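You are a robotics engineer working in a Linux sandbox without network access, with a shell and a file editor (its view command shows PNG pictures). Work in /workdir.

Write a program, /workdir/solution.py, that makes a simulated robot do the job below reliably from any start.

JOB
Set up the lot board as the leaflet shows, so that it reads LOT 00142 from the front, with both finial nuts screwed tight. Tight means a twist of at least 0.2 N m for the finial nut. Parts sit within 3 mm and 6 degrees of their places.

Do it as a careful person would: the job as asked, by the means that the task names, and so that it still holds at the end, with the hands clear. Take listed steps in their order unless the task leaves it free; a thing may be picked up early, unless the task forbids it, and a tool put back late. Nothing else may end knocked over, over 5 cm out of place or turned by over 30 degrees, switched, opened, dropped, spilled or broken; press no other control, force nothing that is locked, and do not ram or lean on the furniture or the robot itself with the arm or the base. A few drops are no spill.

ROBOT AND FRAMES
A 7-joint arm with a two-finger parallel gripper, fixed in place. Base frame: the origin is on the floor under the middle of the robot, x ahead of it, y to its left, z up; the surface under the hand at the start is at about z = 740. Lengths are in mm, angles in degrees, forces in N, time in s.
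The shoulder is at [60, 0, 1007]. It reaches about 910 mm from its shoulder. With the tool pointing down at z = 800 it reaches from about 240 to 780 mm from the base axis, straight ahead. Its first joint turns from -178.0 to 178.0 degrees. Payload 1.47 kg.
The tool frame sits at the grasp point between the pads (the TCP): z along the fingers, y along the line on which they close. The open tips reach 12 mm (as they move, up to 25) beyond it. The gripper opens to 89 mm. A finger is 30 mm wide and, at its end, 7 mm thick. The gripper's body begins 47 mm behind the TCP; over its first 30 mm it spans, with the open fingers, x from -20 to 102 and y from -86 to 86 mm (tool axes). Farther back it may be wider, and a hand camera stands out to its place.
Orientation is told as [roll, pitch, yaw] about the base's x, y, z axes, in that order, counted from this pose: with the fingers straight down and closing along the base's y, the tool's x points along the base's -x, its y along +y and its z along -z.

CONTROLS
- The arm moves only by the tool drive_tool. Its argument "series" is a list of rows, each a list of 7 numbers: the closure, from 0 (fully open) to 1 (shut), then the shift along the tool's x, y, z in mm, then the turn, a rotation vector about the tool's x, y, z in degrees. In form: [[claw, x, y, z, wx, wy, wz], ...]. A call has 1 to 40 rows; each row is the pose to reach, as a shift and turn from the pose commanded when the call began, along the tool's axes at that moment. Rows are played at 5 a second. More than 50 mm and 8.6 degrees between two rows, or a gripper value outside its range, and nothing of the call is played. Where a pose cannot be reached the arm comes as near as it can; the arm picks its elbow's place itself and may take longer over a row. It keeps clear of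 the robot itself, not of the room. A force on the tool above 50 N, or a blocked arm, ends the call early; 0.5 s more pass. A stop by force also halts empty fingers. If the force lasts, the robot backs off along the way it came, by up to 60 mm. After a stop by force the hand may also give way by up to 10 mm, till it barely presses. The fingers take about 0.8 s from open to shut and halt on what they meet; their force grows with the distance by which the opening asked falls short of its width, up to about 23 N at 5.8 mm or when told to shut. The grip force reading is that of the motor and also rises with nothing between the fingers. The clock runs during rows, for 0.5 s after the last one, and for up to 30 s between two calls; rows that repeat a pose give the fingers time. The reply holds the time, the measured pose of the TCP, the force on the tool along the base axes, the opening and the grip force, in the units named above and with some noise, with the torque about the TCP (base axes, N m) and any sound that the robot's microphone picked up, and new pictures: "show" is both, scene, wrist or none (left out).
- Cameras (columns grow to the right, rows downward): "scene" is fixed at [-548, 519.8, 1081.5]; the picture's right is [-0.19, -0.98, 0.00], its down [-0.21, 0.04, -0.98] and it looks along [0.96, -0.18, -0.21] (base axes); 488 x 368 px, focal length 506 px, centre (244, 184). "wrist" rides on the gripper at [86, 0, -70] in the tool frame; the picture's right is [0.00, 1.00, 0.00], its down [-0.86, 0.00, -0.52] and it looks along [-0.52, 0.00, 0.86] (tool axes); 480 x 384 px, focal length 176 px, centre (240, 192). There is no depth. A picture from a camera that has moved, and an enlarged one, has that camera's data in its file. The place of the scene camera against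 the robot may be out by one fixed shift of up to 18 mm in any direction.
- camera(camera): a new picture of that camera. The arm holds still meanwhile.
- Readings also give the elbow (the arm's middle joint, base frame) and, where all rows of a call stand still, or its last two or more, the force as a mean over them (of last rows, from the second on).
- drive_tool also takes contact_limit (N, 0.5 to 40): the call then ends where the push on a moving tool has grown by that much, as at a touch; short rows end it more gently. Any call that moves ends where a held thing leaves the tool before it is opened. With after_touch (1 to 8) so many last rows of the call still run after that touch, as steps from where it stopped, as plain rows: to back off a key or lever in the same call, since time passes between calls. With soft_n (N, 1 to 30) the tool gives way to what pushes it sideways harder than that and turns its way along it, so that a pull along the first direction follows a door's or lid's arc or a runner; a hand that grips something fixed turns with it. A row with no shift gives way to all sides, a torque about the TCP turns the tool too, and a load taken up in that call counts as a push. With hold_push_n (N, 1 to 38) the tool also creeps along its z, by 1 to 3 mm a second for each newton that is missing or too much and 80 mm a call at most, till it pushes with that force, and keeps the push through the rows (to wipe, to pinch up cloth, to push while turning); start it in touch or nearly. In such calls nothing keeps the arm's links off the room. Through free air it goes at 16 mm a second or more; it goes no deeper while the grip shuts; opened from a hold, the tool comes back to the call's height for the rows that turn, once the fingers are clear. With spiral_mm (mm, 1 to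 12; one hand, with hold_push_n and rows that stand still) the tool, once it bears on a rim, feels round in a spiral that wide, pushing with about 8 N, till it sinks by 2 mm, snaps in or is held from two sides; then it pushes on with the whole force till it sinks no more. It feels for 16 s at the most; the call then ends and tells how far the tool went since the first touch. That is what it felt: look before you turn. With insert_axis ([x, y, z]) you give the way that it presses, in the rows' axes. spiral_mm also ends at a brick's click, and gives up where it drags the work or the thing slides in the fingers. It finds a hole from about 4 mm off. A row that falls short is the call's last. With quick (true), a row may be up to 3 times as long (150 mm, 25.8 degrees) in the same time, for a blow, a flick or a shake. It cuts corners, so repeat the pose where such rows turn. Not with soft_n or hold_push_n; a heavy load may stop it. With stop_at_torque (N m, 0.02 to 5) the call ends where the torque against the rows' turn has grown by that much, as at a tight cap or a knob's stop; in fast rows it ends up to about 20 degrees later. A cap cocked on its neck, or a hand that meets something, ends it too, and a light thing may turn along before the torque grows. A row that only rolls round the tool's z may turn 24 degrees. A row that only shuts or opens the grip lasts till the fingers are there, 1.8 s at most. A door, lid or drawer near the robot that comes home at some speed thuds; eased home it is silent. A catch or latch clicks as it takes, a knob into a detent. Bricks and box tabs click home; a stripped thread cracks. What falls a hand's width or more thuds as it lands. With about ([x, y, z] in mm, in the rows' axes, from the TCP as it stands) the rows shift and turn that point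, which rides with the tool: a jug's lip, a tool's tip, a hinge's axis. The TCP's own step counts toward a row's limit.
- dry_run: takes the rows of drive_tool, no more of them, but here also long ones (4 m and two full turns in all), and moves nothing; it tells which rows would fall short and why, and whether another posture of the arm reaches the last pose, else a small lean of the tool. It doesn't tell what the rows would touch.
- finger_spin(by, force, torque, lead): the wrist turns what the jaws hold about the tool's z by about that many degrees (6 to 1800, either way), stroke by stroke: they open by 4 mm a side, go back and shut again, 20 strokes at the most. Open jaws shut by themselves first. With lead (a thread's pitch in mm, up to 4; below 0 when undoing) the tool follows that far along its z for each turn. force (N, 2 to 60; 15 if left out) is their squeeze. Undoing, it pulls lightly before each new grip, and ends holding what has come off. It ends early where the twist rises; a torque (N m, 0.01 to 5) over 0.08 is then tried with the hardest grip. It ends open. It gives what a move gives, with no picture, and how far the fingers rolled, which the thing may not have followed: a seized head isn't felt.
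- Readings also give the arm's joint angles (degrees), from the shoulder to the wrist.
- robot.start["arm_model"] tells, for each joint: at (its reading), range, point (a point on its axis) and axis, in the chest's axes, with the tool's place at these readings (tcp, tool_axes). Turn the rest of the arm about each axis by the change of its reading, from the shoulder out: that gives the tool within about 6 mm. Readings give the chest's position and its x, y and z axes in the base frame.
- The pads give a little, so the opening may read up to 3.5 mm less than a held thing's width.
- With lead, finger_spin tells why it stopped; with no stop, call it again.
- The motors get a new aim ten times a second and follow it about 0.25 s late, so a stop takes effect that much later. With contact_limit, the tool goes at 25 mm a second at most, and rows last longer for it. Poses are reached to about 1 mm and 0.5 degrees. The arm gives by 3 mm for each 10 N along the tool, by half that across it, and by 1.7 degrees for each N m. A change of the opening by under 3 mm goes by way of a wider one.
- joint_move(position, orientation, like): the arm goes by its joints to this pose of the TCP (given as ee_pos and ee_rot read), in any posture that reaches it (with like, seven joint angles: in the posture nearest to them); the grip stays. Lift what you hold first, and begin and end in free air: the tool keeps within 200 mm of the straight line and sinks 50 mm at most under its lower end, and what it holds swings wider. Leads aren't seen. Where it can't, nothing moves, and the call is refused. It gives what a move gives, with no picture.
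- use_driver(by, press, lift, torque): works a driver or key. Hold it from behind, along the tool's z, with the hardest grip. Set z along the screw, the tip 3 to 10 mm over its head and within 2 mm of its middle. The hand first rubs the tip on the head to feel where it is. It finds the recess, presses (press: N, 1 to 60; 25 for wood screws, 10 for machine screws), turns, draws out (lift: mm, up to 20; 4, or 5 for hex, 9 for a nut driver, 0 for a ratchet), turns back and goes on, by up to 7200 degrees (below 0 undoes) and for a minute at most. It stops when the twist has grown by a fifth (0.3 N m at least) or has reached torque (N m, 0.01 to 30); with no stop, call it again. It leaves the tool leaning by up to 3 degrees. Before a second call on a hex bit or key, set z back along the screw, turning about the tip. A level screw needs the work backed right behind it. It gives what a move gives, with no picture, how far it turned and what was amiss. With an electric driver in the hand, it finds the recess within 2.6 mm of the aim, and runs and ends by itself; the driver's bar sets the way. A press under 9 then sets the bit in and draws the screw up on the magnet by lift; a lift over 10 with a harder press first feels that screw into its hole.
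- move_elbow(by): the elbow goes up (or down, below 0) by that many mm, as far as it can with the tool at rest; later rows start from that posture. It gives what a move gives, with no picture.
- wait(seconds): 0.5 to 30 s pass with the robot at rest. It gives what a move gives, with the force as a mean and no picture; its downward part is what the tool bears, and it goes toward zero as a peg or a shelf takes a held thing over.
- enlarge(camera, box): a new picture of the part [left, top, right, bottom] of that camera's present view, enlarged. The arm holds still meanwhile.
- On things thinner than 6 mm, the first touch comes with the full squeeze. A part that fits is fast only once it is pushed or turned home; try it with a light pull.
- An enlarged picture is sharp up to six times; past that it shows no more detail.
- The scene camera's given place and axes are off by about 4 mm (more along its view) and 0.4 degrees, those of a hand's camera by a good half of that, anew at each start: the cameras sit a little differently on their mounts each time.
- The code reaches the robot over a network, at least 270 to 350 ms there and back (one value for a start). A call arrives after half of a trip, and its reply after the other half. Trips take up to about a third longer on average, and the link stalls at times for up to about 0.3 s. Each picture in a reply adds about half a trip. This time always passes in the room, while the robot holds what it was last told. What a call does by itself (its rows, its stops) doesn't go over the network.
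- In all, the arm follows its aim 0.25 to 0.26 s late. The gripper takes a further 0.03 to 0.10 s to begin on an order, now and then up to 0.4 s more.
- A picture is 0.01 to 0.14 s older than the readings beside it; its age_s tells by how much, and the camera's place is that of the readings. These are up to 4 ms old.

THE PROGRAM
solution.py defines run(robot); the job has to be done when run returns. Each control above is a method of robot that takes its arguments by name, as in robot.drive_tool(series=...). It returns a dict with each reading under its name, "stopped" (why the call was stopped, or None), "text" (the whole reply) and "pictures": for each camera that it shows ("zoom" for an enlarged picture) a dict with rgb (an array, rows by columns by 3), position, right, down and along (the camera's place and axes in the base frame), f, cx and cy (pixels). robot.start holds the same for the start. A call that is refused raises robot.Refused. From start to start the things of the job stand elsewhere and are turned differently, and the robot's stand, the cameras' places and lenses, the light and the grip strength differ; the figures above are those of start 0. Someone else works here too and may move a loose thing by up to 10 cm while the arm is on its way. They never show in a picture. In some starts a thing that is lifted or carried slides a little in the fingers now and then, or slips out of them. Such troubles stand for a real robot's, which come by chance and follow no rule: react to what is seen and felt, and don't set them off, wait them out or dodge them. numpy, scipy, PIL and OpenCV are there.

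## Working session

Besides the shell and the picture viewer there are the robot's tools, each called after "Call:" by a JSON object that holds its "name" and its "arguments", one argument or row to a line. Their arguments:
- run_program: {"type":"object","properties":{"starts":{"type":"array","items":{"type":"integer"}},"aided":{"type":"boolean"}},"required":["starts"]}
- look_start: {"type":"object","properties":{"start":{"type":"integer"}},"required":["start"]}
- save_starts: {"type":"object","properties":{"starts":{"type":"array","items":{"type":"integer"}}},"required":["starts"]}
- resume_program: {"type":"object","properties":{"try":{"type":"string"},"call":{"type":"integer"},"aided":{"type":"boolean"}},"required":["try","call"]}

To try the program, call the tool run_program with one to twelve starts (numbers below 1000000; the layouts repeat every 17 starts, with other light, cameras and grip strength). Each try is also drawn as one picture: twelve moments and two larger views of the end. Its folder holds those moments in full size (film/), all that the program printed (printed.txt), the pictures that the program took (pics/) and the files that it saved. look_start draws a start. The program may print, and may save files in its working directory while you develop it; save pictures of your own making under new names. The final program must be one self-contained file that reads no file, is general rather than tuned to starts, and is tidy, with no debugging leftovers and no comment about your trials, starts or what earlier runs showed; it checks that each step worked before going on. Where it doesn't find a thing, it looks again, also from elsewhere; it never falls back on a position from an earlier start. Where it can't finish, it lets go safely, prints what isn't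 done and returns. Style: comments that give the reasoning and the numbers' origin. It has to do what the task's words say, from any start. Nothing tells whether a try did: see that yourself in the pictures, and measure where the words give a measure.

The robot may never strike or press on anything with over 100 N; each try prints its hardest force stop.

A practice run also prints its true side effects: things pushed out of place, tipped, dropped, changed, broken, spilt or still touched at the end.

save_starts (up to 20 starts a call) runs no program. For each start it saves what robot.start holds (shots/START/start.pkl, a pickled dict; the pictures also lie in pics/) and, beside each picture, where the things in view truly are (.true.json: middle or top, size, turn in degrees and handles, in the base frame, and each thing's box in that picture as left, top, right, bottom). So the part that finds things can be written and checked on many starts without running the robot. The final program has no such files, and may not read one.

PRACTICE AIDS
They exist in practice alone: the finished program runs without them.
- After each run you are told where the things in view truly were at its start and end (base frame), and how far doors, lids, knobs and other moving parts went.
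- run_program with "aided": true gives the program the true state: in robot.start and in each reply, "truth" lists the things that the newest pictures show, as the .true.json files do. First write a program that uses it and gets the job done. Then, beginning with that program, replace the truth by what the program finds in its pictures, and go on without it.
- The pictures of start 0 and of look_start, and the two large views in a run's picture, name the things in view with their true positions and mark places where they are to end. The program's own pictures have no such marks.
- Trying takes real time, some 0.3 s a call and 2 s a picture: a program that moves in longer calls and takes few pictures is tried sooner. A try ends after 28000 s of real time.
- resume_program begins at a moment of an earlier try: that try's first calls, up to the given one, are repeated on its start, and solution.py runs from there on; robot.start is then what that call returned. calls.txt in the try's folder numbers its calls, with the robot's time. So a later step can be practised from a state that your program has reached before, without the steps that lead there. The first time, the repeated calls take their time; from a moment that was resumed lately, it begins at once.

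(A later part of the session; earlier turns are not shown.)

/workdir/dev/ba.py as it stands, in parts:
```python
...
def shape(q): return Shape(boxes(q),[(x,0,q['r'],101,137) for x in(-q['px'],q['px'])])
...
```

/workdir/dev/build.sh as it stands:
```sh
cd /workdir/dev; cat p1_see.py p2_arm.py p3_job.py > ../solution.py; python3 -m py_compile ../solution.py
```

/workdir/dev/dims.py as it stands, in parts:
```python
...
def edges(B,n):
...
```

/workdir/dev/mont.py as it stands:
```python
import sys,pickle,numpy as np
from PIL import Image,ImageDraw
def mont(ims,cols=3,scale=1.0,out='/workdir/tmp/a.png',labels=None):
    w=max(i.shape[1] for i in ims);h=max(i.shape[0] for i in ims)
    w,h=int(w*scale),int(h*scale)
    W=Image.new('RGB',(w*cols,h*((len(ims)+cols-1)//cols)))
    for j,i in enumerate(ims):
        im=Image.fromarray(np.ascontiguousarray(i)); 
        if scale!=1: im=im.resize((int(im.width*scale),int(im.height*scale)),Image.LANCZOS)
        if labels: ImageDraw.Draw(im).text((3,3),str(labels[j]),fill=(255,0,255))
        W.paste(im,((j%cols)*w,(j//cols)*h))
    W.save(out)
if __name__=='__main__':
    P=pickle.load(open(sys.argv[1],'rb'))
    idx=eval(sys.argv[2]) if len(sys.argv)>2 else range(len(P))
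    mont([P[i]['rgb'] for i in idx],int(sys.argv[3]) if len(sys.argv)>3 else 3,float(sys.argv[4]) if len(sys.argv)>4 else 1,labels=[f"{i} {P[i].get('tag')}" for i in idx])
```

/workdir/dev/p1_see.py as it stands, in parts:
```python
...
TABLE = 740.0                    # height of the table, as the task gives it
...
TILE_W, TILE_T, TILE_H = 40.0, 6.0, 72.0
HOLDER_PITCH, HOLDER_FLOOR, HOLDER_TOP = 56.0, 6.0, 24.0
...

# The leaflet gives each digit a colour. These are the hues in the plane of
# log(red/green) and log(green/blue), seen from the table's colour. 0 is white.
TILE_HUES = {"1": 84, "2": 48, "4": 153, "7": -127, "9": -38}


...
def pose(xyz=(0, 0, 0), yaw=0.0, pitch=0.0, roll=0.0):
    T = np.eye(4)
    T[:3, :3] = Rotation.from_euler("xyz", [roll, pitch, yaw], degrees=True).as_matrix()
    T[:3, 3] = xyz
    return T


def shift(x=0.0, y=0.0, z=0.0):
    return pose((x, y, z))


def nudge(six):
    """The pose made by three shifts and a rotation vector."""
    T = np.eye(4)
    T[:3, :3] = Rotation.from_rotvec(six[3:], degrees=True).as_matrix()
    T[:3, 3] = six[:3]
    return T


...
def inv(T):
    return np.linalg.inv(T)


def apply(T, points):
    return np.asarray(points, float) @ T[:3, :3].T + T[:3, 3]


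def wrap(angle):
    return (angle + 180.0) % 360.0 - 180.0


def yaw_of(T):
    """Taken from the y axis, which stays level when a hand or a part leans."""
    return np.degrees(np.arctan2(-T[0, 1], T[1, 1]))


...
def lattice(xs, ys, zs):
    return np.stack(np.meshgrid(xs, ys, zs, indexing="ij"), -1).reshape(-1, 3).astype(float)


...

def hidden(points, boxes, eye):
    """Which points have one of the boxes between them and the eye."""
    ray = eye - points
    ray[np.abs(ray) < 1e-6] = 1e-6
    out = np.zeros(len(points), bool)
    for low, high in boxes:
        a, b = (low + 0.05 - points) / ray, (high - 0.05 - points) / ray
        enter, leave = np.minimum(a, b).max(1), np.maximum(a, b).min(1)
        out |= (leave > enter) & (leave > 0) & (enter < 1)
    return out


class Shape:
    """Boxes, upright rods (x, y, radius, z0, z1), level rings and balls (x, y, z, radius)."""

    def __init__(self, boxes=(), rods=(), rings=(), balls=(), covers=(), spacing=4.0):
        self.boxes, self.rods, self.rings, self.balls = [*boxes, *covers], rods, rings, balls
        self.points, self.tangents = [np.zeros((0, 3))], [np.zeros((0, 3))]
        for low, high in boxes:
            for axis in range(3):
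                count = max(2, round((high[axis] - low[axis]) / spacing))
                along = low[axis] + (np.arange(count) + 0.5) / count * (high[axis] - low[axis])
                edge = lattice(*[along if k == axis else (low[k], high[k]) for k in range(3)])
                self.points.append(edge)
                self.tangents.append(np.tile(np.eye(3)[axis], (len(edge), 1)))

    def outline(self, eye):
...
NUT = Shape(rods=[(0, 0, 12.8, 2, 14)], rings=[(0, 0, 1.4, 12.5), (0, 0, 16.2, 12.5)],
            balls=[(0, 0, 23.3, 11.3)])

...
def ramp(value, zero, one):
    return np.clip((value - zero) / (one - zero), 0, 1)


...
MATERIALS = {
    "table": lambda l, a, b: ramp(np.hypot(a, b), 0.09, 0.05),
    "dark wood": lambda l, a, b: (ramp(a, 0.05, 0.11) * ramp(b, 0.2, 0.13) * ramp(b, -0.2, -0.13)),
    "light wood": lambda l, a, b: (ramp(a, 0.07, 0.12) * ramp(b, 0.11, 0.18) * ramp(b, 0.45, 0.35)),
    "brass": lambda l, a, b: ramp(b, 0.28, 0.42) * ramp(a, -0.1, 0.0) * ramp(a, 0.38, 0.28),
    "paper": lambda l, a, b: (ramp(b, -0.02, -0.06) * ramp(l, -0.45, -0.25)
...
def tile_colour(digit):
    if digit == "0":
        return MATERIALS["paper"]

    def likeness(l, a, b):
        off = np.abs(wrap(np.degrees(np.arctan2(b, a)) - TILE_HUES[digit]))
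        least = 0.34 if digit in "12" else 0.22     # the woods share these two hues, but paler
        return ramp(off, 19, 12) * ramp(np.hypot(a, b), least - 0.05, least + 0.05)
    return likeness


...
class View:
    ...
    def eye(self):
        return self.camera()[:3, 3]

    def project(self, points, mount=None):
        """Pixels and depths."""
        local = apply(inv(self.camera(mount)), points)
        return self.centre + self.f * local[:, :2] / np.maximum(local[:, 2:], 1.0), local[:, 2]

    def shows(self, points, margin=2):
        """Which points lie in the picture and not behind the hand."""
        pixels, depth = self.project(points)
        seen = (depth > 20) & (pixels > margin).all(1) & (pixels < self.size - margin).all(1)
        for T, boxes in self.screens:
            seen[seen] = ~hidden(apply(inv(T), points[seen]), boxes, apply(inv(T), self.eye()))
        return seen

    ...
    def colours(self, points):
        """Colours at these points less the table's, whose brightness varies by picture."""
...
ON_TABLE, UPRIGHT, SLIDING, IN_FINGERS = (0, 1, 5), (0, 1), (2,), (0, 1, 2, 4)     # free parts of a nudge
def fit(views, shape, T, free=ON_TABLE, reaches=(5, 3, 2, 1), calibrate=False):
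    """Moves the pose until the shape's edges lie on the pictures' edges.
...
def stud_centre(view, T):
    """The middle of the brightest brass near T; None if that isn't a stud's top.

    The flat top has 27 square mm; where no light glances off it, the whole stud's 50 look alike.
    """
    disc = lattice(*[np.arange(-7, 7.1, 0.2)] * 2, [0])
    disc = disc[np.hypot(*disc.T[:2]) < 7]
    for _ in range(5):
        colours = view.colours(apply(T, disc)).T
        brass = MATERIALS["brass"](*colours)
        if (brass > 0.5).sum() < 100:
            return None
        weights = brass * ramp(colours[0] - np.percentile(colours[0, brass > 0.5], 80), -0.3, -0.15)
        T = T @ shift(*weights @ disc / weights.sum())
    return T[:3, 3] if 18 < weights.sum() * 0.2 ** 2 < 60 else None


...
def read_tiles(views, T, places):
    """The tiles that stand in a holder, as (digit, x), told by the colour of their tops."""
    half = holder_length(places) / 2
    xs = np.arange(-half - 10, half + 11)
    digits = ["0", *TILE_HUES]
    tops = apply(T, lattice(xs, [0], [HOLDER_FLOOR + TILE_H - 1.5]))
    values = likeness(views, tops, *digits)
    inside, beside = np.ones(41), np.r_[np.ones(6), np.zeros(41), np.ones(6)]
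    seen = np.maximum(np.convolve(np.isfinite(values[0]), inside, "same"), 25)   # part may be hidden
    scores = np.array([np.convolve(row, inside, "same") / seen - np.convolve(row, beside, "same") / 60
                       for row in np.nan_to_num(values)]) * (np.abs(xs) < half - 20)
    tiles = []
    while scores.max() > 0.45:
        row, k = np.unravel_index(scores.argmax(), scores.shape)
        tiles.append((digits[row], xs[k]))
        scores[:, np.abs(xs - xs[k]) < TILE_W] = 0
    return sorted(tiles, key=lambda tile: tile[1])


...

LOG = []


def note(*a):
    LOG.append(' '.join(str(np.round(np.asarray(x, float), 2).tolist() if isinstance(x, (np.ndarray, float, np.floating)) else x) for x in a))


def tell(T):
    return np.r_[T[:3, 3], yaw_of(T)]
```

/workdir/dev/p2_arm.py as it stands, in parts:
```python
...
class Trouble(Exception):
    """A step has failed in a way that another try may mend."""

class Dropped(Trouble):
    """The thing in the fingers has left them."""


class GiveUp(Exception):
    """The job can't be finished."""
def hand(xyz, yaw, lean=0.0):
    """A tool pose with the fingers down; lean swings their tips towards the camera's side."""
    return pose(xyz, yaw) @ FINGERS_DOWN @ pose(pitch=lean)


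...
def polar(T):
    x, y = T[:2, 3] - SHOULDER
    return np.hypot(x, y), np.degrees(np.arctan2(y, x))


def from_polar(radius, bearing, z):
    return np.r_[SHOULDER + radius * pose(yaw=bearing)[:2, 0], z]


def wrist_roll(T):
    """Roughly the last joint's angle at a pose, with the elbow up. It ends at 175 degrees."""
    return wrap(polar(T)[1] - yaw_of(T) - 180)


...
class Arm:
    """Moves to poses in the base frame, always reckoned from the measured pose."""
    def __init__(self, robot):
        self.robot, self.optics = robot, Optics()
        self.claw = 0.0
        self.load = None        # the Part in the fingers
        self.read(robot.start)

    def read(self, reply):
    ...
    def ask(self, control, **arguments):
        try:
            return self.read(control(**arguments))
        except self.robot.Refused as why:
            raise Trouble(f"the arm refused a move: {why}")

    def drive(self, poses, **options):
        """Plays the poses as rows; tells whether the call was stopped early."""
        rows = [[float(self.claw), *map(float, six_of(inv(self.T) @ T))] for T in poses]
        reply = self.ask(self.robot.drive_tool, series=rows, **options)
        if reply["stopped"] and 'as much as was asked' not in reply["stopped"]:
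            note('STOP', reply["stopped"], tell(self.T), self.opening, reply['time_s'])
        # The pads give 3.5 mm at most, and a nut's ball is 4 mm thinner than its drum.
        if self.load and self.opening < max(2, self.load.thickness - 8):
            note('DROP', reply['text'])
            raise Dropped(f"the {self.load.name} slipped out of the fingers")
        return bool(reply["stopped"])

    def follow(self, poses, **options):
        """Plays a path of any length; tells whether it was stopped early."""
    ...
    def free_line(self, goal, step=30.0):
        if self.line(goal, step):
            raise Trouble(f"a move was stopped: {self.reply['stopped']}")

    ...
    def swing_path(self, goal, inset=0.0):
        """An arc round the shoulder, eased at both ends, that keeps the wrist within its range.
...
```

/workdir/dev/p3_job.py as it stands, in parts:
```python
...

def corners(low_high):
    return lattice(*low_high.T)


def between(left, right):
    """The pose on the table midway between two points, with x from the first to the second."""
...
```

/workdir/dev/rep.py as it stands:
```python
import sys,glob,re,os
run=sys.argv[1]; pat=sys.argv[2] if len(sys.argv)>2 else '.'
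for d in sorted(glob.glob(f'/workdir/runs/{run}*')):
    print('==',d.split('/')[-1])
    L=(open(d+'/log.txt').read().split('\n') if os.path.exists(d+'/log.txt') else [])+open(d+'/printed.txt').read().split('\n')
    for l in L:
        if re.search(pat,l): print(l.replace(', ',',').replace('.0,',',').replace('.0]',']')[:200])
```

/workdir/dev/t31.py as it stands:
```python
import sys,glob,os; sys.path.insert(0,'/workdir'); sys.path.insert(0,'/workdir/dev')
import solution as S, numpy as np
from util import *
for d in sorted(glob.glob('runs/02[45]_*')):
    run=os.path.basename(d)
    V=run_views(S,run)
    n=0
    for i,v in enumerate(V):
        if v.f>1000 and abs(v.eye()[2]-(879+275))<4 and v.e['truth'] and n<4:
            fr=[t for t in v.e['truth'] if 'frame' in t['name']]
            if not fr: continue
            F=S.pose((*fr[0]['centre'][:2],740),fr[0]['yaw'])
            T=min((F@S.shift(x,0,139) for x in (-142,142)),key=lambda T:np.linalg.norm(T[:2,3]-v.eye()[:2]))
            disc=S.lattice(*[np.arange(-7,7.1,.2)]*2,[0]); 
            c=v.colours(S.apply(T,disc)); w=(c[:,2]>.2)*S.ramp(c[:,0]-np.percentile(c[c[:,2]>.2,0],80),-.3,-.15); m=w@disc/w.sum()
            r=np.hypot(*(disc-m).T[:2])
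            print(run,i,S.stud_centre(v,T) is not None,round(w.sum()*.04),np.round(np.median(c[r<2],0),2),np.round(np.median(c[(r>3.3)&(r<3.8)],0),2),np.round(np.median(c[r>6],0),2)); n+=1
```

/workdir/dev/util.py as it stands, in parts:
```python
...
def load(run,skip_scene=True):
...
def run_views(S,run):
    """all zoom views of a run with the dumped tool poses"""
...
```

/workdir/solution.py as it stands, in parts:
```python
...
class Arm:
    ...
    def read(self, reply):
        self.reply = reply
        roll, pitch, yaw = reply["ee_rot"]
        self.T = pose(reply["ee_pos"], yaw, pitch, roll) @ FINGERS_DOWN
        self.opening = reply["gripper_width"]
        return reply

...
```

View /workdir/tmp/a.png

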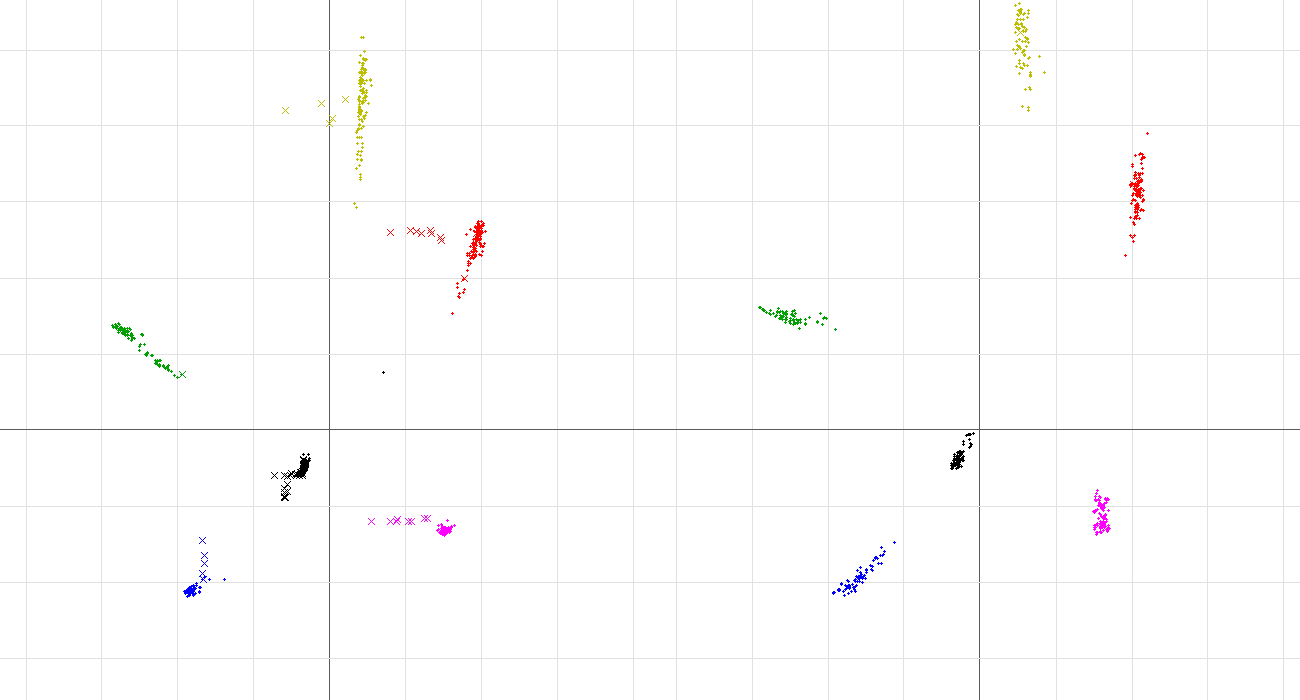

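```bash
cd /workdir && python3 - <<'E'
import re
s=open('dev/p1_see.py').read()
s=s.replace('''# The leaflet gives each digit a colour. These are the hues in the plane of
# log(red/green) and log(green/blue), seen from the table's colour. 0 is white.
TILE_HUES = {"1": 84, "2": 48, "4": 153, "7": -127, "9": -38}
''','''# The leaflet gives each digit a colour; 0 is white. These are the range of hue and the least
# strength in the plane of log(red/green) and log(green/blue), seen from the table's colour.
# The ranges allow for over-exposure, which clips the red; the woods are paler than 1 and 2.
TILE_HUES = {"1": (77, 110, 0.58), "2": (33, 75, 0.36), "4": (135, 172, 0.22),
             "7": (-150, -108, 0.3), "9": (-72, -20, 0.22)}
''')
s=s.replace('''    def likeness(l, a, b):
        off = np.abs(wrap(np.degrees(np.arctan2(b, a)) - TILE_HUES[digit]))
        least = 0.34 if digit in "12" else 0.22     # the woods share these two hues, but paler
        return ramp(off, 19, 12) * ramp(np.hypot(a, b), least - 0.05, least + 0.05)
    return likeness
''','''    low, high, least = TILE_HUES[digit]

    def likeness(l, a, b):
        hue = np.degrees(np.arctan2(b, a))
        return ramp(np.minimum(hue - low, high - hue), -2, 2) * ramp(np.hypot(a, b) - least, -0.04, 0.04)
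    return likeness
''')
s=s.replace('''        return MATERIALS["paper"]

    low,''','''        return MATERIALS["paper"]
    low,''')
s=s.replace('''        colours = view.colours(apply(T, disc)).T
        brass = MATERIALS["brass"](*colours)
        if (brass > 0.5).sum() < 100:
            return None
        weights = brass * ramp(colours[0] - np.percentile(colours[0, brass > 0.5], 80), -0.3, -0.15)
''','''        light, _, yellow = view.colours(apply(T, disc)).T
        brass = np.maximum(ramp(yellow, 0.18, 0.3), ramp(light - np.median(light), 0.5, 0.65))   # glare bleaches it
        if (brass > 0.5).sum() < 100:
            return None
        weights = brass * ramp(light - np.percentile(light[brass > 0.5], 80), -0.3, -0.15)
''')
s=s.replace('''    tops = apply(T, lattice(xs, [0], [HOLDER_FLOOR + TILE_H - 1.5]))
    values = likeness(views, tops, *digits)
''','''    tops = apply(T, lattice(xs, [0], [HOLDER_FLOOR + TILE_H - 1.5]))
    values = likeness(views, tops, *digits)
    values[1:] = np.fmax(values[1:], likeness(views, tops - [0, 0, 10], *TILE_HUES))    # faces don't glare
''')
open('dev/p1_see.py','w').write(s)
E
sh dev/build.sh; python3 dev/t31.py | awk '{print $1,$2,$3}' | tr '\n' ';'
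cat > dev/t35.py <<'E'
# read_tiles on all recorded views against truth
import sys,glob,os,pickle; sys.path.insert(0,'/workdir'); sys.path.insert(0,'/workdir/dev')
import solution as S, numpy as np
from util import *
W={'zero':'0','one':'1','two':'2','four':'4','seven':'7','nine':'9'}
n=bad=0
for d in sorted(glob.glob('runs/01[6-9]_*')+glob.glob('runs/02[45]_*')):
    run=os.path.basename(d)
    try: V=run_views(S,run)
    except Exception as e: continue
    for i,v in enumerate(V):
        if not v.e.get('truth') or v.e.get('load'): continue
        for h in v.e['truth']:
            if 'holder' not in h['name']: continue
            T=S.pose((*h['centre'][:2],740),h['yaw']); e=S.apply(S.inv(T),v.eye()); places=4 if max(h['size'])>200 else 3
            if not v.shows(S.apply(T,S.lattice([-90,0,90],[0],[76]))).all() or abs(e[1])<60 or abs(e[0])>60 or abs(e[2]-303)>8: continue
            want=sorted((round(S.apply(S.inv(T),t['centre'])[0]),W[t['name'].split()[1]]) for t in v.e['truth'] if 'number' in t['name'] and abs(S.apply(S.inv(T),t['centre'])[1])<3 and abs(t['centre'][2]-782)<1 and abs(S.apply(S.inv(T),t['centre'])[0])<100)
            got=S.read_tiles([v],T,places); n+=1
            if [g[0] for g in got]!=[w[1] for w in want] or any(abs(g[1]-w[0])>4 for g,w in zip(got,want)): bad+=1; print(run,i,want,[(a,int(b)) for a,b in got])
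print(n,bad)
E
python3 dev/t35.py; python3 dev/rep.py 025 'stand up|refused' 
```

```text
024_start68 46 True;024_start68 47 True;024_start68 56 True;024_start68 62 True;024_start70 45 True;024_start70 46 True;024_start70 55 True;024_start70 61 True;024_start71 45 True;024_start71 46 True;024_start71 55 True;024_start71 61 True;025_start60 58 True;025_start60 59 True;025_start60 68 True;025_start60 71 True;025_start61 41 True;025_start61 44 True;025_start61 51 True;025_start61 54 True;025_start66 40 True;025_start66 50 True;025_start66 56 True;025_start67 41 True;025_start67 42 True;025_start67 51 True;025_start67 57 True;025_start69 43 True;025_start69 44 True;025_start69 53 True;025_start69 59 True;024_start69 24 [(-84, '1'), (-28, '2'), (28, '9')] [('1', -90), ('2', -32), ('9', 26)]
142 1
== 025_start60
stand up [-25.8,71.1,105.7,120.3,-54.9,79.1,-37.8] 411.2
== 025_start61
== 025_start62
stand up [-68.1,-42.9,107.5,98.8,43.3,71.7,79.8] 503.38
== 025_start66
== 025_start67
stand up [-28.1,43.2,78.4,105.6,-11.7,61.6,-81.6] 487.54
stand up [-20,68.9,106.5,125.7,-56.4,73.6,-24.2] 386.45
== 025_start69
stand up [123.4,26.1,-102.1,127.6,12.2,51.2,59.4] 397.4
stand up [134.1,34.1,-102.5,126.9,18.8,57.9,65.9] 399.32
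TROUBLE the arm refused a move: it found no way there; nothing moved [312.7,162.3,1169.8,134.99] 431.2
stand up [109.1,81.4,-148.6,110.5,42.9,120.4,16.1] 449.17
stand up [-82.4,-22.6,128.9,107.1,20.3,59.8,61.2] 480.76
Trying again: the arm refused a move: it found no way there; nothing moved.
```

```bash
cd /workdir; grep -n "joint_move" runs/025_start69/calls.txt | cut -c1-200; sed -n 1,3p runs/025_start69/calls.txt | cut -c1-200; cat dev/exp.sh; grep -B5 -m2 "joint_move" runs/025_start69/calls.txt | cut -c1-160; python3 - <<'E'
import pickle
s=pickle.load(open('/workdir/shots/0/start.pkl','rb')); 
for j in s['arm_model']['joints'] if isinstance(s['arm_model'],dict) and 'joints' in s['arm_model'] else [s['arm_model']]: print(j)
print({k:v for k,v in s['arm_model'].items() if k!='joints'})
E
```

```text
3:3 6.7 s joint_move
88:88 214.7 s joint_move
193:193 441.0 s joint_move
236:236 538.6 s joint_move
1 1.5 s drive_tool
2 3.5 s drive_tool
3 6.7 s joint_move
cd /workdir/dev; cat p1_see.py p2_arm.py $1 > ../solution.py; python3 -m py_compile ../solution.py
1 1.5 s drive_tool
2 3.5 s drive_tool
3 6.7 s joint_move
--
83 198.2 s drive_tool
84 201.3 s drive_tool
85 201.6 s enlarge
86 204.4 s drive_tool
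87 207.3 s drive_tool
88 214.7 s joint_move
{'at': [82.42, 62.74, -117.08, 121.1, 52.76, 96.32, 132.44], 'range': [[-175.0, 175.0], [-116.0, 118.0], [-175.0, 175.0], [-3.0, 181.0], [-175.0, 175.0], [-95.0, 178.0], [-175.0, 175.0]], 'point': [[60.0, 0.0, 0.0], [60.0, 0.0, 0.0], [94.3, 258.2, 134.2], [139.2, 241.2, 155.5], [411.3, 35.7, 239.7], [411.3, 35.7, 239.7], [462.6, -20.3, 142.7]], 'axis': [[0.0, 0.0, 1.0], [-0.9913, 0.1319, 0.0], [0.1172, 0.8811, 0.4581], [0.5051, 0.3442, -0.7914], [0.6717, -0.7327, 0.11], [0.7371, 0.6757, -0.0003], [-0.0003, -0.0001, -1.0]], 'slides': [False, False, False, False, False, False, False], 'tcp': [462.6, -20.3, -7.1], 'tool_axes': [[-1.0, -0.0012, 0.0003], [-0.0012, 1.0, -0.0001], [-0.0003, -0.0001, -1.0]]}
{'at': [82.42, 62.74, -117.08, 121.1, 52.76, 96.32, 132.44], 'range': [[-175.0, 175.0], [-116.0, 118.0], [-175.0, 175.0], [-3.0, 181.0], [-175.0, 175.0], [-95.0, 178.0], [-175.0, 175.0]], 'point': [[60.0, 0.0, 0.0], [60.0, 0.0, 0.0], [94.3, 258.2, 134.2], [139.2, 241.2, 155.5], [411.3, 35.7, 239.7], [411.3, 35.7, 239.7], [462.6, -20.3, 142.7]], 'axis': [[0.0, 0.0, 1.0], [-0.9913, 0.1319, 0.0], [0.1172, 0.8811, 0.4581], [0.5051, 0.3442, -0.7914], [0.6717, -0.7327, 0.11], [0.7371, 0.6757, -0.0003], [-0.0003, -0.0001, -1.0]], 'slides': [False, False, False, False, False, False, False], 'tcp': [462.6, -20.3, -7.1], 'tool_axes': [[-1.0, -0.0012, 0.0003], [-0.0012, 1.0, -0.0001], [-0.0003, -0.0001, -1.0]]}
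```

```bash
cd /workdir && sed -n 183,194p runs/025_start69/calls.txt; cat > dev/e3.py <<'E'

DUMP=[]
def run(robot):
    arm=Arm(robot)
    def show(tag): print(tag, np.round(polar(arm.T)), arm.T[2,3], arm.reply['joint angles'], arm.reply['elbow'], arm.reply['time_s'])
    show('start')
    for k in range(3):
        try:
            r=arm.ask(robot.move_elbow, by=300)
            show('elbow'); print(r['text'].split('\n')[-1])
        except Trouble as e: print(e)
    for r_,z in ((300,1170),(500,950),(330,950),(250,1000),(600,950)):
        for b in (0,60):
            arm.follow(arm.swing_path(hand(from_polar(r_,b,z),b+180-60,18))); show('moved')
            r=arm.ask(robot.move_elbow, by=300); show('  elbow')
E
sh dev/exp.sh e3.py
```

```text
183 420.0 s drive_tool
184 421.4 s drive_tool
185 424.5 s drive_tool
186 424.8 s enlarge
187 425.3 s enlarge
188 426.0 s enlarge
189 428.6 s drive_tool
190 431.2 s drive_tool
191 433.0 s drive_tool
192 434.0 s drive_tool
193 441.0 s joint_move
194 445.5 s drive_tool
```

Call:
{"name": "resume_program", "arguments": {
  "try": "025_start69",
  "call": 188
}}

```text
start 69: the program crashed; ended at 438 s after 6 calls; force stops 0; side effects: none; picture: runs/026_start69/film.png
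truly, at the start (base frame, mm): lot board frame middle [386.0, 422.0, 809.0], turned 157.0 degrees; number zero tile middle [161.0, 600.0, 782.0], turned -7.0 degrees; number zero tile middle [671.0, 118.0, 782.0], turned -73.0 degrees; number one tile middle [623.0, 279.0, 782.0], turned -73.0 degrees; number four tile middle [106.0, 607.0, 782.0], turned -7.0 degrees; number two tile middle [639.0, 225.0, 782.0], turned -73.0 degrees; header bar middle [390.0, 121.0, 754.0], turned -47.0 degrees; finial nut middle [148.0, 450.0, 757.0], turned 75.0 degrees; finial nut middle [447.0, 188.0, 757.0], turned 158.0 degrees; number seven tile middle [217.0, 593.0, 782.0], turned -7.0 degrees; tile holder middle [161.0, 600.0, 752.0], turned -7.0 degrees
truly, at the end (base frame, mm): lot board frame middle [386.0, 422.0, 809.0], turned 157.0 degrees; number zero tile middle [432.0, 402.0, 800.0], turned 157.0 degrees; number zero tile middle [478.0, 382.0, 800.0], turned 157.0 degrees; number one tile middle [386.0, 422.0, 800.0], turned 157.0 degrees; number four tile middle [340.0, 442.0, 800.0], turned 157.0 degrees; number two tile middle [294.0, 462.0, 800.0], turned 157.0 degrees; header bar middle [390.0, 121.0, 754.0], turned -47.0 degrees; finial nut middle [148.0, 450.0, 757.0], turned 75.0 degrees; finial nut middle [447.0, 188.0, 757.0], turned 158.0 degrees
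start [444.  33.] 951.1 [134.1, 34.1, -102.5, 126.8, 18.8, 57.9, 65.9] [-11.7, 147.7, 1256.5] 426.0
elbow [444.  33.] 950.9 [163.8, 8.8, -125.1, 127.1, -12.9, 56.6, 90.7] [59.9, 46.8, 1299.5] 427.9
chest axes: [[1.0, 0.0, 0.0], [0.0, 1.0, 0.0], [0.0, 0.0, 1.0]]
elbow [444.  33.] 951.2 [163.7, 8.8, -125.0, 127.1, -12.8, 56.6, 90.7] [61.3, 44.7, 1298.5] 429.0
chest axes: [[1.0, 0.0, 0.0], [0.0, 1.0, 0.0], [0.0, 0.0, 1.0]]
elbow [444.  33.] 951.1 [163.7, 8.8, -125.0, 127.1, -12.8, 56.6, 90.7] [61.3, 44.7, 1298.5] 430.1
chest axes: [[1.0, 0.0, 0.0], [0.0, 1.0, 0.0], [0.0, 0.0, 1.0]]
moved [299.  -0.] 1169.6 [145.5, 45.4, -153.6, 119.8, 5.3, 89.6, 47.3] [-73.8, 122.2, 1248.7] 433.8
  elbow [299.  -0.] 1169.3 [163.2, 40.4, -162.2, 119.8, -3.9, 89.5, 57.5] [-78.9, 59.0, 1262.0] 435.2
Traceback (most recent call last):
  File "solution.py", line 912, in run
    arm.follow(arm.swing_path(hand(from_polar(r_,b,z),b+180-60,18))); show('moved')
    ~~~~~~~~~~^^^^^^^^^^^^^^^^^^^^^^^^^^^^^^^^^^^^^^^^^^^^^^^^^^^^^^
  File "solution.py", line 803, in follow
    raise Trouble("the arm fell short of a pose")
<run_path>.Trouble: the arm fell short of a pose
```

```bash
cd /workdir; cat > dev/e3.py <<'E'

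DUMP=[]
def run(robot):
    arm=Arm(robot)
    def show(tag): print(tag, np.round(polar(arm.T)), round(arm.T[2,3]), arm.reply['joint angles'], arm.reply['time_s'])
    show('start')
    def untwist():
        bearing=polar(arm.T)[1]
        T=hand(from_polar(476,bearing,1080),yaw_of(arm.T))
        arm.free_line(T); show(' there')
        arm.ask(robot.move_elbow, by=300); show(' elbow')
        arm.ask(robot.joint_move, position=T[:3,3].tolist(), orientation=[0,0,yaw_of(T)], like=[bearing,0,0,95,0,95,wrist_roll(T)]); show(' reset')
    untwist()
    for r_,b,z in ((330,60,950),(600,80,800+150),(300,10,1170),(600,5,950),(330,60,950),(620,80,950),(330,40,950),(600,5,950),(330,80,950),(600,80,950),(300,10,1170)):
        arm.follow(arm.swing_path(hand(from_polar(r_,b,z),b+180-60,18))); show('moved')
        j=arm.reply['joint angles']
        if max(abs(j[0]-b),abs(j[2]))>70: untwist()
E
sh dev/exp.sh e3.py
```

```text
(no output)
```

Call:
{"name": "resume_program", "arguments": {
  "try": "025_start69",
  "call": 188
}}

```text
start 69: the program ran to its end; ended at 485 s after 14 calls; force stops 0; side effects: none; picture: runs/027_start69/film.png
truly, at the start (base frame, mm): lot board frame middle [386.0, 422.0, 809.0], turned 157.0 degrees; number zero tile middle [161.0, 600.0, 782.0], turned -7.0 degrees; number zero tile middle [671.0, 118.0, 782.0], turned -73.0 degrees; number one tile middle [623.0, 279.0, 782.0], turned -73.0 degrees; number four tile middle [106.0, 607.0, 782.0], turned -7.0 degrees; number two tile middle [639.0, 225.0, 782.0], turned -73.0 degrees; header bar middle [390.0, 121.0, 754.0], turned -47.0 degrees; finial nut middle [148.0, 450.0, 757.0], turned 75.0 degrees; finial nut middle [447.0, 188.0, 757.0], turned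 158.0 degrees; number seven tile middle [217.0, 593.0, 782.0], turned -7.0 degrees; tile holder middle [161.0, 600.0, 752.0], turned -7.0 degrees
truly, at the end (base frame, mm): lot board frame middle [386.0, 422.0, 809.0], turned 157.0 degrees; number zero tile middle [432.0, 402.0, 800.0], turned 157.0 degrees; number zero tile middle [478.0, 382.0, 800.0], turned 157.0 degrees; number one tile middle [386.0, 422.0, 800.0], turned 157.0 degrees; number four tile middle [340.0, 442.0, 800.0], turned 157.0 degrees; number two tile middle [294.0, 462.0, 800.0], turned 157.0 degrees; header bar middle [390.0, 121.0, 754.0], turned -47.0 degrees; finial nut middle [148.0, 450.0, 757.0], turned 75.0 degrees; finial nut middle [447.0, 188.0, 757.0], turned 158.0 degrees
start [444.  33.] 951 [134.1, 34.1, -102.5, 126.8, 18.8, 57.9, 65.9] 426.0
 there [476.  33.] 1081 [120.1, 16.9, -98.1, 98.7, 16.7, 83.7, 64.6] 428.0
 elbow [475.  33.] 1081 [123.9, 11.2, -98.0, 99.1, 11.0, 82.4, 69.1] 429.2
 reset [476.  33.] 1080 [54.6, -0.6, -21.8, 99.0, 0.1, 81.5, 77.7] 432.1
moved [329.  60.] 949 [69.5, -32.3, 0.3, 152.0, -20.5, 55.8, 80.6] 435.4
moved [601.  80.] 951 [79.1, 20.5, 7.4, 96.1, -22.4, 57.8, 77.0] 438.8
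moved [301.  10.] 1172 [45.6, -37.9, -11.9, 117.5, -25.8, 97.5, 82.1] 445.8
moved [599.   5.] 950 [38.1, 22.3, -31.9, 98.4, -6.8, 53.7, 67.9] 449.7
moved [326.  60.] 959 [72.7, -34.4, -3.5, 151.6, -20.7, 57.5, 80.0] 455.3
moved [620.  80.] 950 [82.6, 24.1, 3.6, 90.9, -21.3, 59.2, 75.9] 459.0
moved [332.  40.] 950 [62.2, -32.1, -11.5, 150.7, -27.2, 58.4, 85.9] 463.8
moved [599.   5.] 951 [38.1, 22.2, -31.9, 98.3, -6.5, 53.8, 67.6] 468.1
moved [327.  80.] 961 [84.6, -34.2, 4.7, 151.5, -16.2, 56.7, 77.1] 475.1
moved [600.  80.] 949 [82.9, 20.2, 2.6, 96.8, -20.3, 56.9, 75.3] 478.1
moved [298.  10.] 1173 [50.0, -39.1, -14.0, 117.5, -27.4, 98.9, 84.0] 485.1
```

```bash
cd /workdir
sed -n '/^def find_edges/,/^def fit(/p' dev/p1_see.py | tail -42; cat > dev/t36.py <<'E'
import sys,glob,os; sys.path.insert(0,'/workdir'); sys.path.insert(0,'/workdir/dev')
import solution as S, numpy as np
from util import *
W={'zero':'0','one':'1','two':'2','four':'4','seven':'7','nine':'9'}
best={}
for d in sorted(glob.glob('runs/02[45]_*')+glob.glob('runs/019_*')):
    run=os.path.basename(d)
    try: V=run_views(S,run)
    except Exception as e: continue
    for i,v in enumerate(V):
        for t in v.e.get('truth') or []:
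            if 'number' not in t['name'] or abs(t['centre'][2]-782)>1: continue
            T=S.pose((*t['centre'][:2],746),t['yaw']); e=S.apply(S.inv(T),v.eye())
            if e[1]>-50 or not v.shows(S.apply(T,S.lattice([-20,20],[0],[10,72]))).all(): continue
            q=v.f/np.linalg.norm(e)*(-e[1]/np.linalg.norm(e))**2; k=W[t['name'].split()[1]]
            if q>best.get(k,(0,))[0]: best[k]=(q,v,T)
ims=[]
for k in '0124':
    q,v,T=best[k]; P=S.apply(T,S.lattice(np.arange(-24,24,.125),[-3],np.arange(76,-4,-.125)))
    uv=v.project(P)[0].reshape(384,640,2).transpose(1,0,2).astype(np.float32)-.5
    im=cv2.remap(v.rgb,uv[...,0].copy(),uv[...,1].copy(),cv2.INTER_CUBIC)
    for z in range(0,73,12): im[int((76-z)*8),::5]=(0,255,255); cv2.putText(im,str(z),(0,int((76-z)*8)),0,.4,(0,255,0))
    ims.append(im)
mont(ims,4,0.8)
E
sh dev/build.sh; python3 dev/t36.py
```

```text
def find_edges(view, shape, T, reach):
    """For each outline point in view, the nearest clear edge within reach (mm) across it."""
    points, tangents = shape.outline(apply(inv(T), view.eye()))
    world = apply(T, points)
    pixels, depth = view.project(world)
    along = view.project(apply(T, points + tangents))[0] - pixels
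    length = np.linalg.norm(along, axis=1)
    keep = view.shows(world, margin=4) & (length * depth / view.f > 0.25)    # not seen end on
    if not keep.any():
        return None
    points, pixels, scale = points[keep], pixels[keep], depth[keep] / view.f
    along = along[keep] / length[keep, None]
    across = along[:, ::-1] * [-1, 1]
    radius = np.clip(reach / scale, 2, 40)[:, None]
    steps = np.arange(-np.ceil(radius.max()) - 1.5, np.ceil(radius.max()) + 1.6, 0.5)
    line = pixels[:, None] + across[:, None] * steps[:, None]
    profile = np.mean([view.sample(line + k * along[:, None]) for k in (-1.5, 0, 1.5)], 0)
    # Shadows change only the brightness, so a change of colour counts for more.
    slope = np.linalg.norm((profile[:, 2:] - profile[:, :-2]) * [1, 2, 2], axis=2)
    before, here, after = slope[:, :-2], slope[:, 1:-1], slope[:, 2:]
    steps = steps[2:-2]
    peak = (here >= before) & (here > after) & (here > 0.035) & (np.abs(steps) <= radius)
    score = peak * np.minimum(here, 0.25) * np.exp(-(steps / radius) ** 2)
    pick = np.arange(len(score)), score.argmax(1)
    bend = np.minimum(before[pick] - 2 * here[pick] + after[pick], -1e-6)
    offset = steps[pick[1]] + 0.25 * (before[pick] - after[pick]) / bend
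    return dict(view=view, points=points, found=score[pick] > 0, across=across, scale=scale,
                target=pixels + across * offset[:, None])


ON_TABLE, UPRIGHT, SLIDING, IN_FINGERS = (0, 1, 5), (0, 1), (2,), (0, 1, 2, 4)     # free parts of a nudge


def fit(views, shape, T, free=ON_TABLE, reaches=(5, 3, 2, 1), calibrate=False):
```

View /workdir/tmp/a.png

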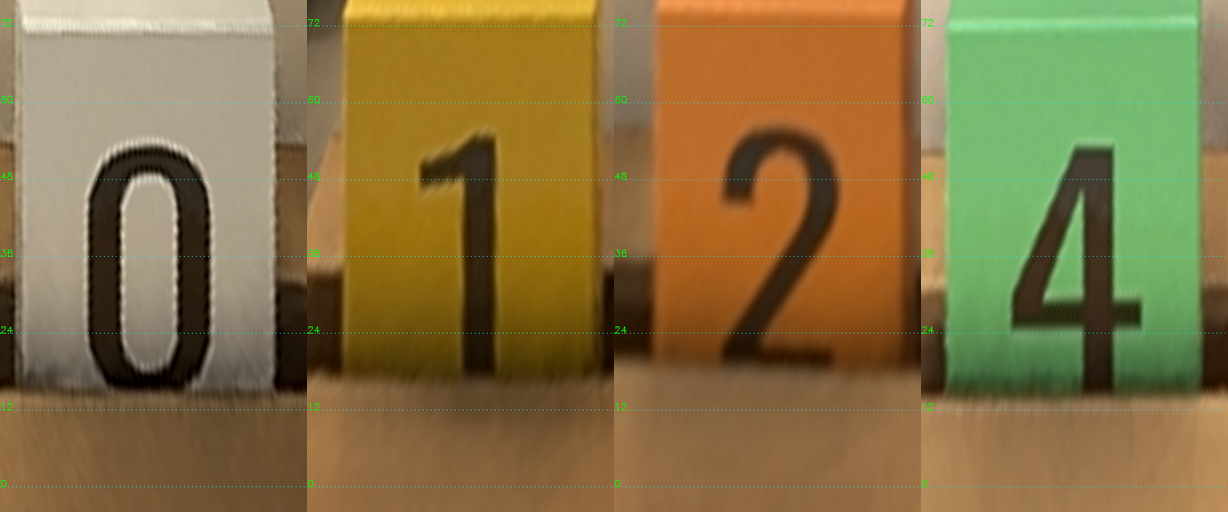

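```bash
cd /workdir && cp dev/p1_see.py dev/p1_v2.bak && cp dev/p2_arm.py dev/p2_v2.bak && cp dev/p3_job.py dev/p3_v2.bak && python3 - <<'E'
s=open('dev/p1_see.py').read()
s=s.replace('''ON_TABLE, UPRIGHT, SLIDING, IN_FINGERS = (0, 1, 5), (0, 1), (2,), (0, 1, 2, 4)     # free parts of a nudge
''','''ON_TABLE, UPRIGHT, SLIDING, LOOSE = (0, 1, 5), (0, 1), (2,), range(6)      # free parts of a nudge
''')
s=s.replace('''"7": (-150, -108, 0.3), "9": (-72, -20, 0.22)}
''','''"7": (-150, -108, 0.3), "9": (-72, -20, 0.22)}

# The middle lines of the digits' strokes on a tile's front, as x and z. Digits sit 1.5 mm
# below the tile's middle, which tells even a 0's top from its foot.
STROKES = {"0": [(-7.5, 22), (-7.5, 47), (-4, 52), (4, 52), (7.5, 47), (7.5, 22), (4, 17), (-4, 17), (-7.5, 22)],
           "1": [(-7, 48), (1, 52), (1, 16)],
           "2": [(-7, 45), (-5, 51), (4, 52), (7, 44), (-6, 17), (8, 17)],
           "4": [(9, 27), (-8, 27), (3, 52), (4, 16)]}
''')
s=s.replace('''

LOG = []
''','''

def stroke_ink(view, T, digit):
    """How much darker than the rest of the tile's front the digit's strokes are."""
    line = np.array([(x, -TILE_T / 2, z) for x, z in STROKES[digit]])
    line = apply(T, np.linspace(line[:-1], line[1:], 10).reshape(-1, 3))
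    face = apply(T, lattice(np.arange(-15, 16), [-TILE_T / 2], np.arange(14, 58)))
    return np.percentile(view.colours(face)[:, 0], 70) - view.colours(line)[:, 0].mean()


# ---------------------------------------------------------------- parts that lie anyhow
COMPASS = np.array([pose(yaw=yaw)[:2, 0] for yaw in range(0, 360, 20)]).T


def find_patches(view, material, middle, half, step):
    """The patches of a material as they show against the table, each as points, largest first."""
    ticks = np.arange(-half, half, step)
    cells = lattice(middle[0] + ticks, middle[1] + ticks, [TABLE])
    mask = np.uint8(likeness([view], cells, material)[0] > 0.5).reshape(len(ticks), -1)
    count, labels = cv2.connectedComponents(cv2.morphologyEx(mask, cv2.MORPH_OPEN, np.ones((3, 3))))
    return sorted((cells[labels.ravel() == k] for k in range(1, count)), key=len, reverse=True)


def fit_loose(views, shape, material, near):
    """The pose and support of a part near a point on the table, whichever way up it is.

    Its silhouettes, each taken as its extent in 18 directions, give starts for fitting its edges.
    """
    patches = [(view.eye(), find_patches(view, material, near, 90, 1)) for view in views]
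    extents = [(eye, (found[0][:, :2] @ COMPASS).max(0) + 0.5) for eye, found in patches if found]
    if len(extents) < 2:
        return pose(near), 0.0
    centre = (shape.hull.min(0) + shape.hull.max(0)) / 2

    def placed(step, start):
        return start @ nudge(step) @ shift(*-centre)

    def misses(step, start):
        points = apply(placed(step, start), shape.hull)
        cast = [eye + (points - eye) * (eye[2] - TABLE) / (eye[2] - points[:, 2:]) for eye, _ in extents]
        return np.r_[np.ravel([(c[:, :2] @ COMPASS).max(0) - e for c, (_, e) in zip(cast, extents)]),
                     5 * min(0, points[:, 2].min() - TABLE), 0.01 * step]

    starts = [pose(near + [0, 0, 15], yaw, 0, roll) for yaw in range(0, 360, 45) for roll in (15, 60, 90)]
    solved = sorted(((least_squares(misses, np.zeros(6), args=(start,), loss="soft_l1", max_nfev=25), start)
                     for start in starts), key=lambda pair: pair[0].cost)
    note('  loose', np.array([result.cost for result, _ in solved[:8]]))
    return max((fit(views, shape, placed(result.x, start), LOOSE, (3, 2, 1)) for result, start in solved[:5]),
               key=lambda result: result[1])


def rested(T, shape):
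    """The pose set square, and on the table, where it is that within what pictures can tell."""
    axis = np.argmax(np.abs(T[2, :3]))
    up = T[:3, axis] * np.sign(T[2, axis])
    if up[2] < np.cos(np.radians(5)):
        return T
    about = shift(*apply(T, shape.hull).mean(0))
    T = about @ nudge(np.r_[0, 0, 0, np.degrees(np.cross(up, (0, 0, 1)))]) @ inv(about) @ T
    height = apply(T, shape.hull)[:, 2].min() - TABLE
    return shift(z=-height) @ T if height < 3 else T


LOG = []
''')
s=s.replace('''        self.points, self.tangents = [np.zeros((0, 3))], [np.zeros((0, 3))]
''','''        self.hull = np.vstack([corners(b) for b in boxes] if hull is None else hull)
        self.points, self.tangents = [np.zeros((0, 3))], [np.zeros((0, 3))]
''')
s=s.replace('''    """Boxes, upright rods (x, y, radius, z0, z1), level rings and balls (x, y, z, radius)."""

    def __init__(self, boxes=(), rods=(), rings=(), balls=(), covers=(), spacing=4.0):''','''    """Boxes, upright rods (x, y, radius, z0, z1), level rings and balls (x, y, z, radius).

    covers are boxes that only hide; hull is points that span the shape.
    """

    def __init__(self, boxes=(), rods=(), rings=(), balls=(), covers=(), hull=None, spacing=4.0):''')
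s=s.replace('''def hidden(points, boxes, eye):''','''def corners(low_high):
    return lattice(*low_high.T)


def hidden(points, boxes, eye):''')
s=s.replace('''            balls=[(0, 0, 23.3, 11.3)])''','''            balls=[(0, 0, 23.3, 11.3)],
            hull=[apply(pose(yaw=yaw), [(12, 0, 0), (12.8, 0, 15.5), (11, 0, 26), (8, 0, 31.3), (3, 0, 34.2)])
                  for yaw in range(0, 360, 30)])''')
open('dev/p1_see.py','w').write(s)

s=open('dev/p2_arm.py').read()
s=s.replace('''class Dropped(Trouble):
    """The thing in the fingers has left them."""


''','')
s=s.replace('''        if self.load and self.opening < max(2, self.load.thickness - 8):
            note('DROP', reply['text'])
            raise Dropped(f"the {self.load.name} slipped out of the fingers")
''','''        if self.load and self.opening < max(2, self.held_at - 8):
            note('DROP', reply['time_s'], tell(self.T))
            part, self.load = self.load, None
            part.T, part.lost = self.T @ part.in_hand, True
            raise Trouble(f"the {part.name} slipped out of the fingers")
''')
s=s.replace('''        self.load = None        # the Part in the fingers
''','''        self.load = None        # the Part in the fingers
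        self.held_at = 0.0      # the opening at which it was gripped
''')
open('dev/p2_arm.py','w').write(s)
E
grep -n "Dropped" dev/p*.py | grep -v old
```

```text
dev/p3_job.py:678:                if isinstance(why, Dropped):
```

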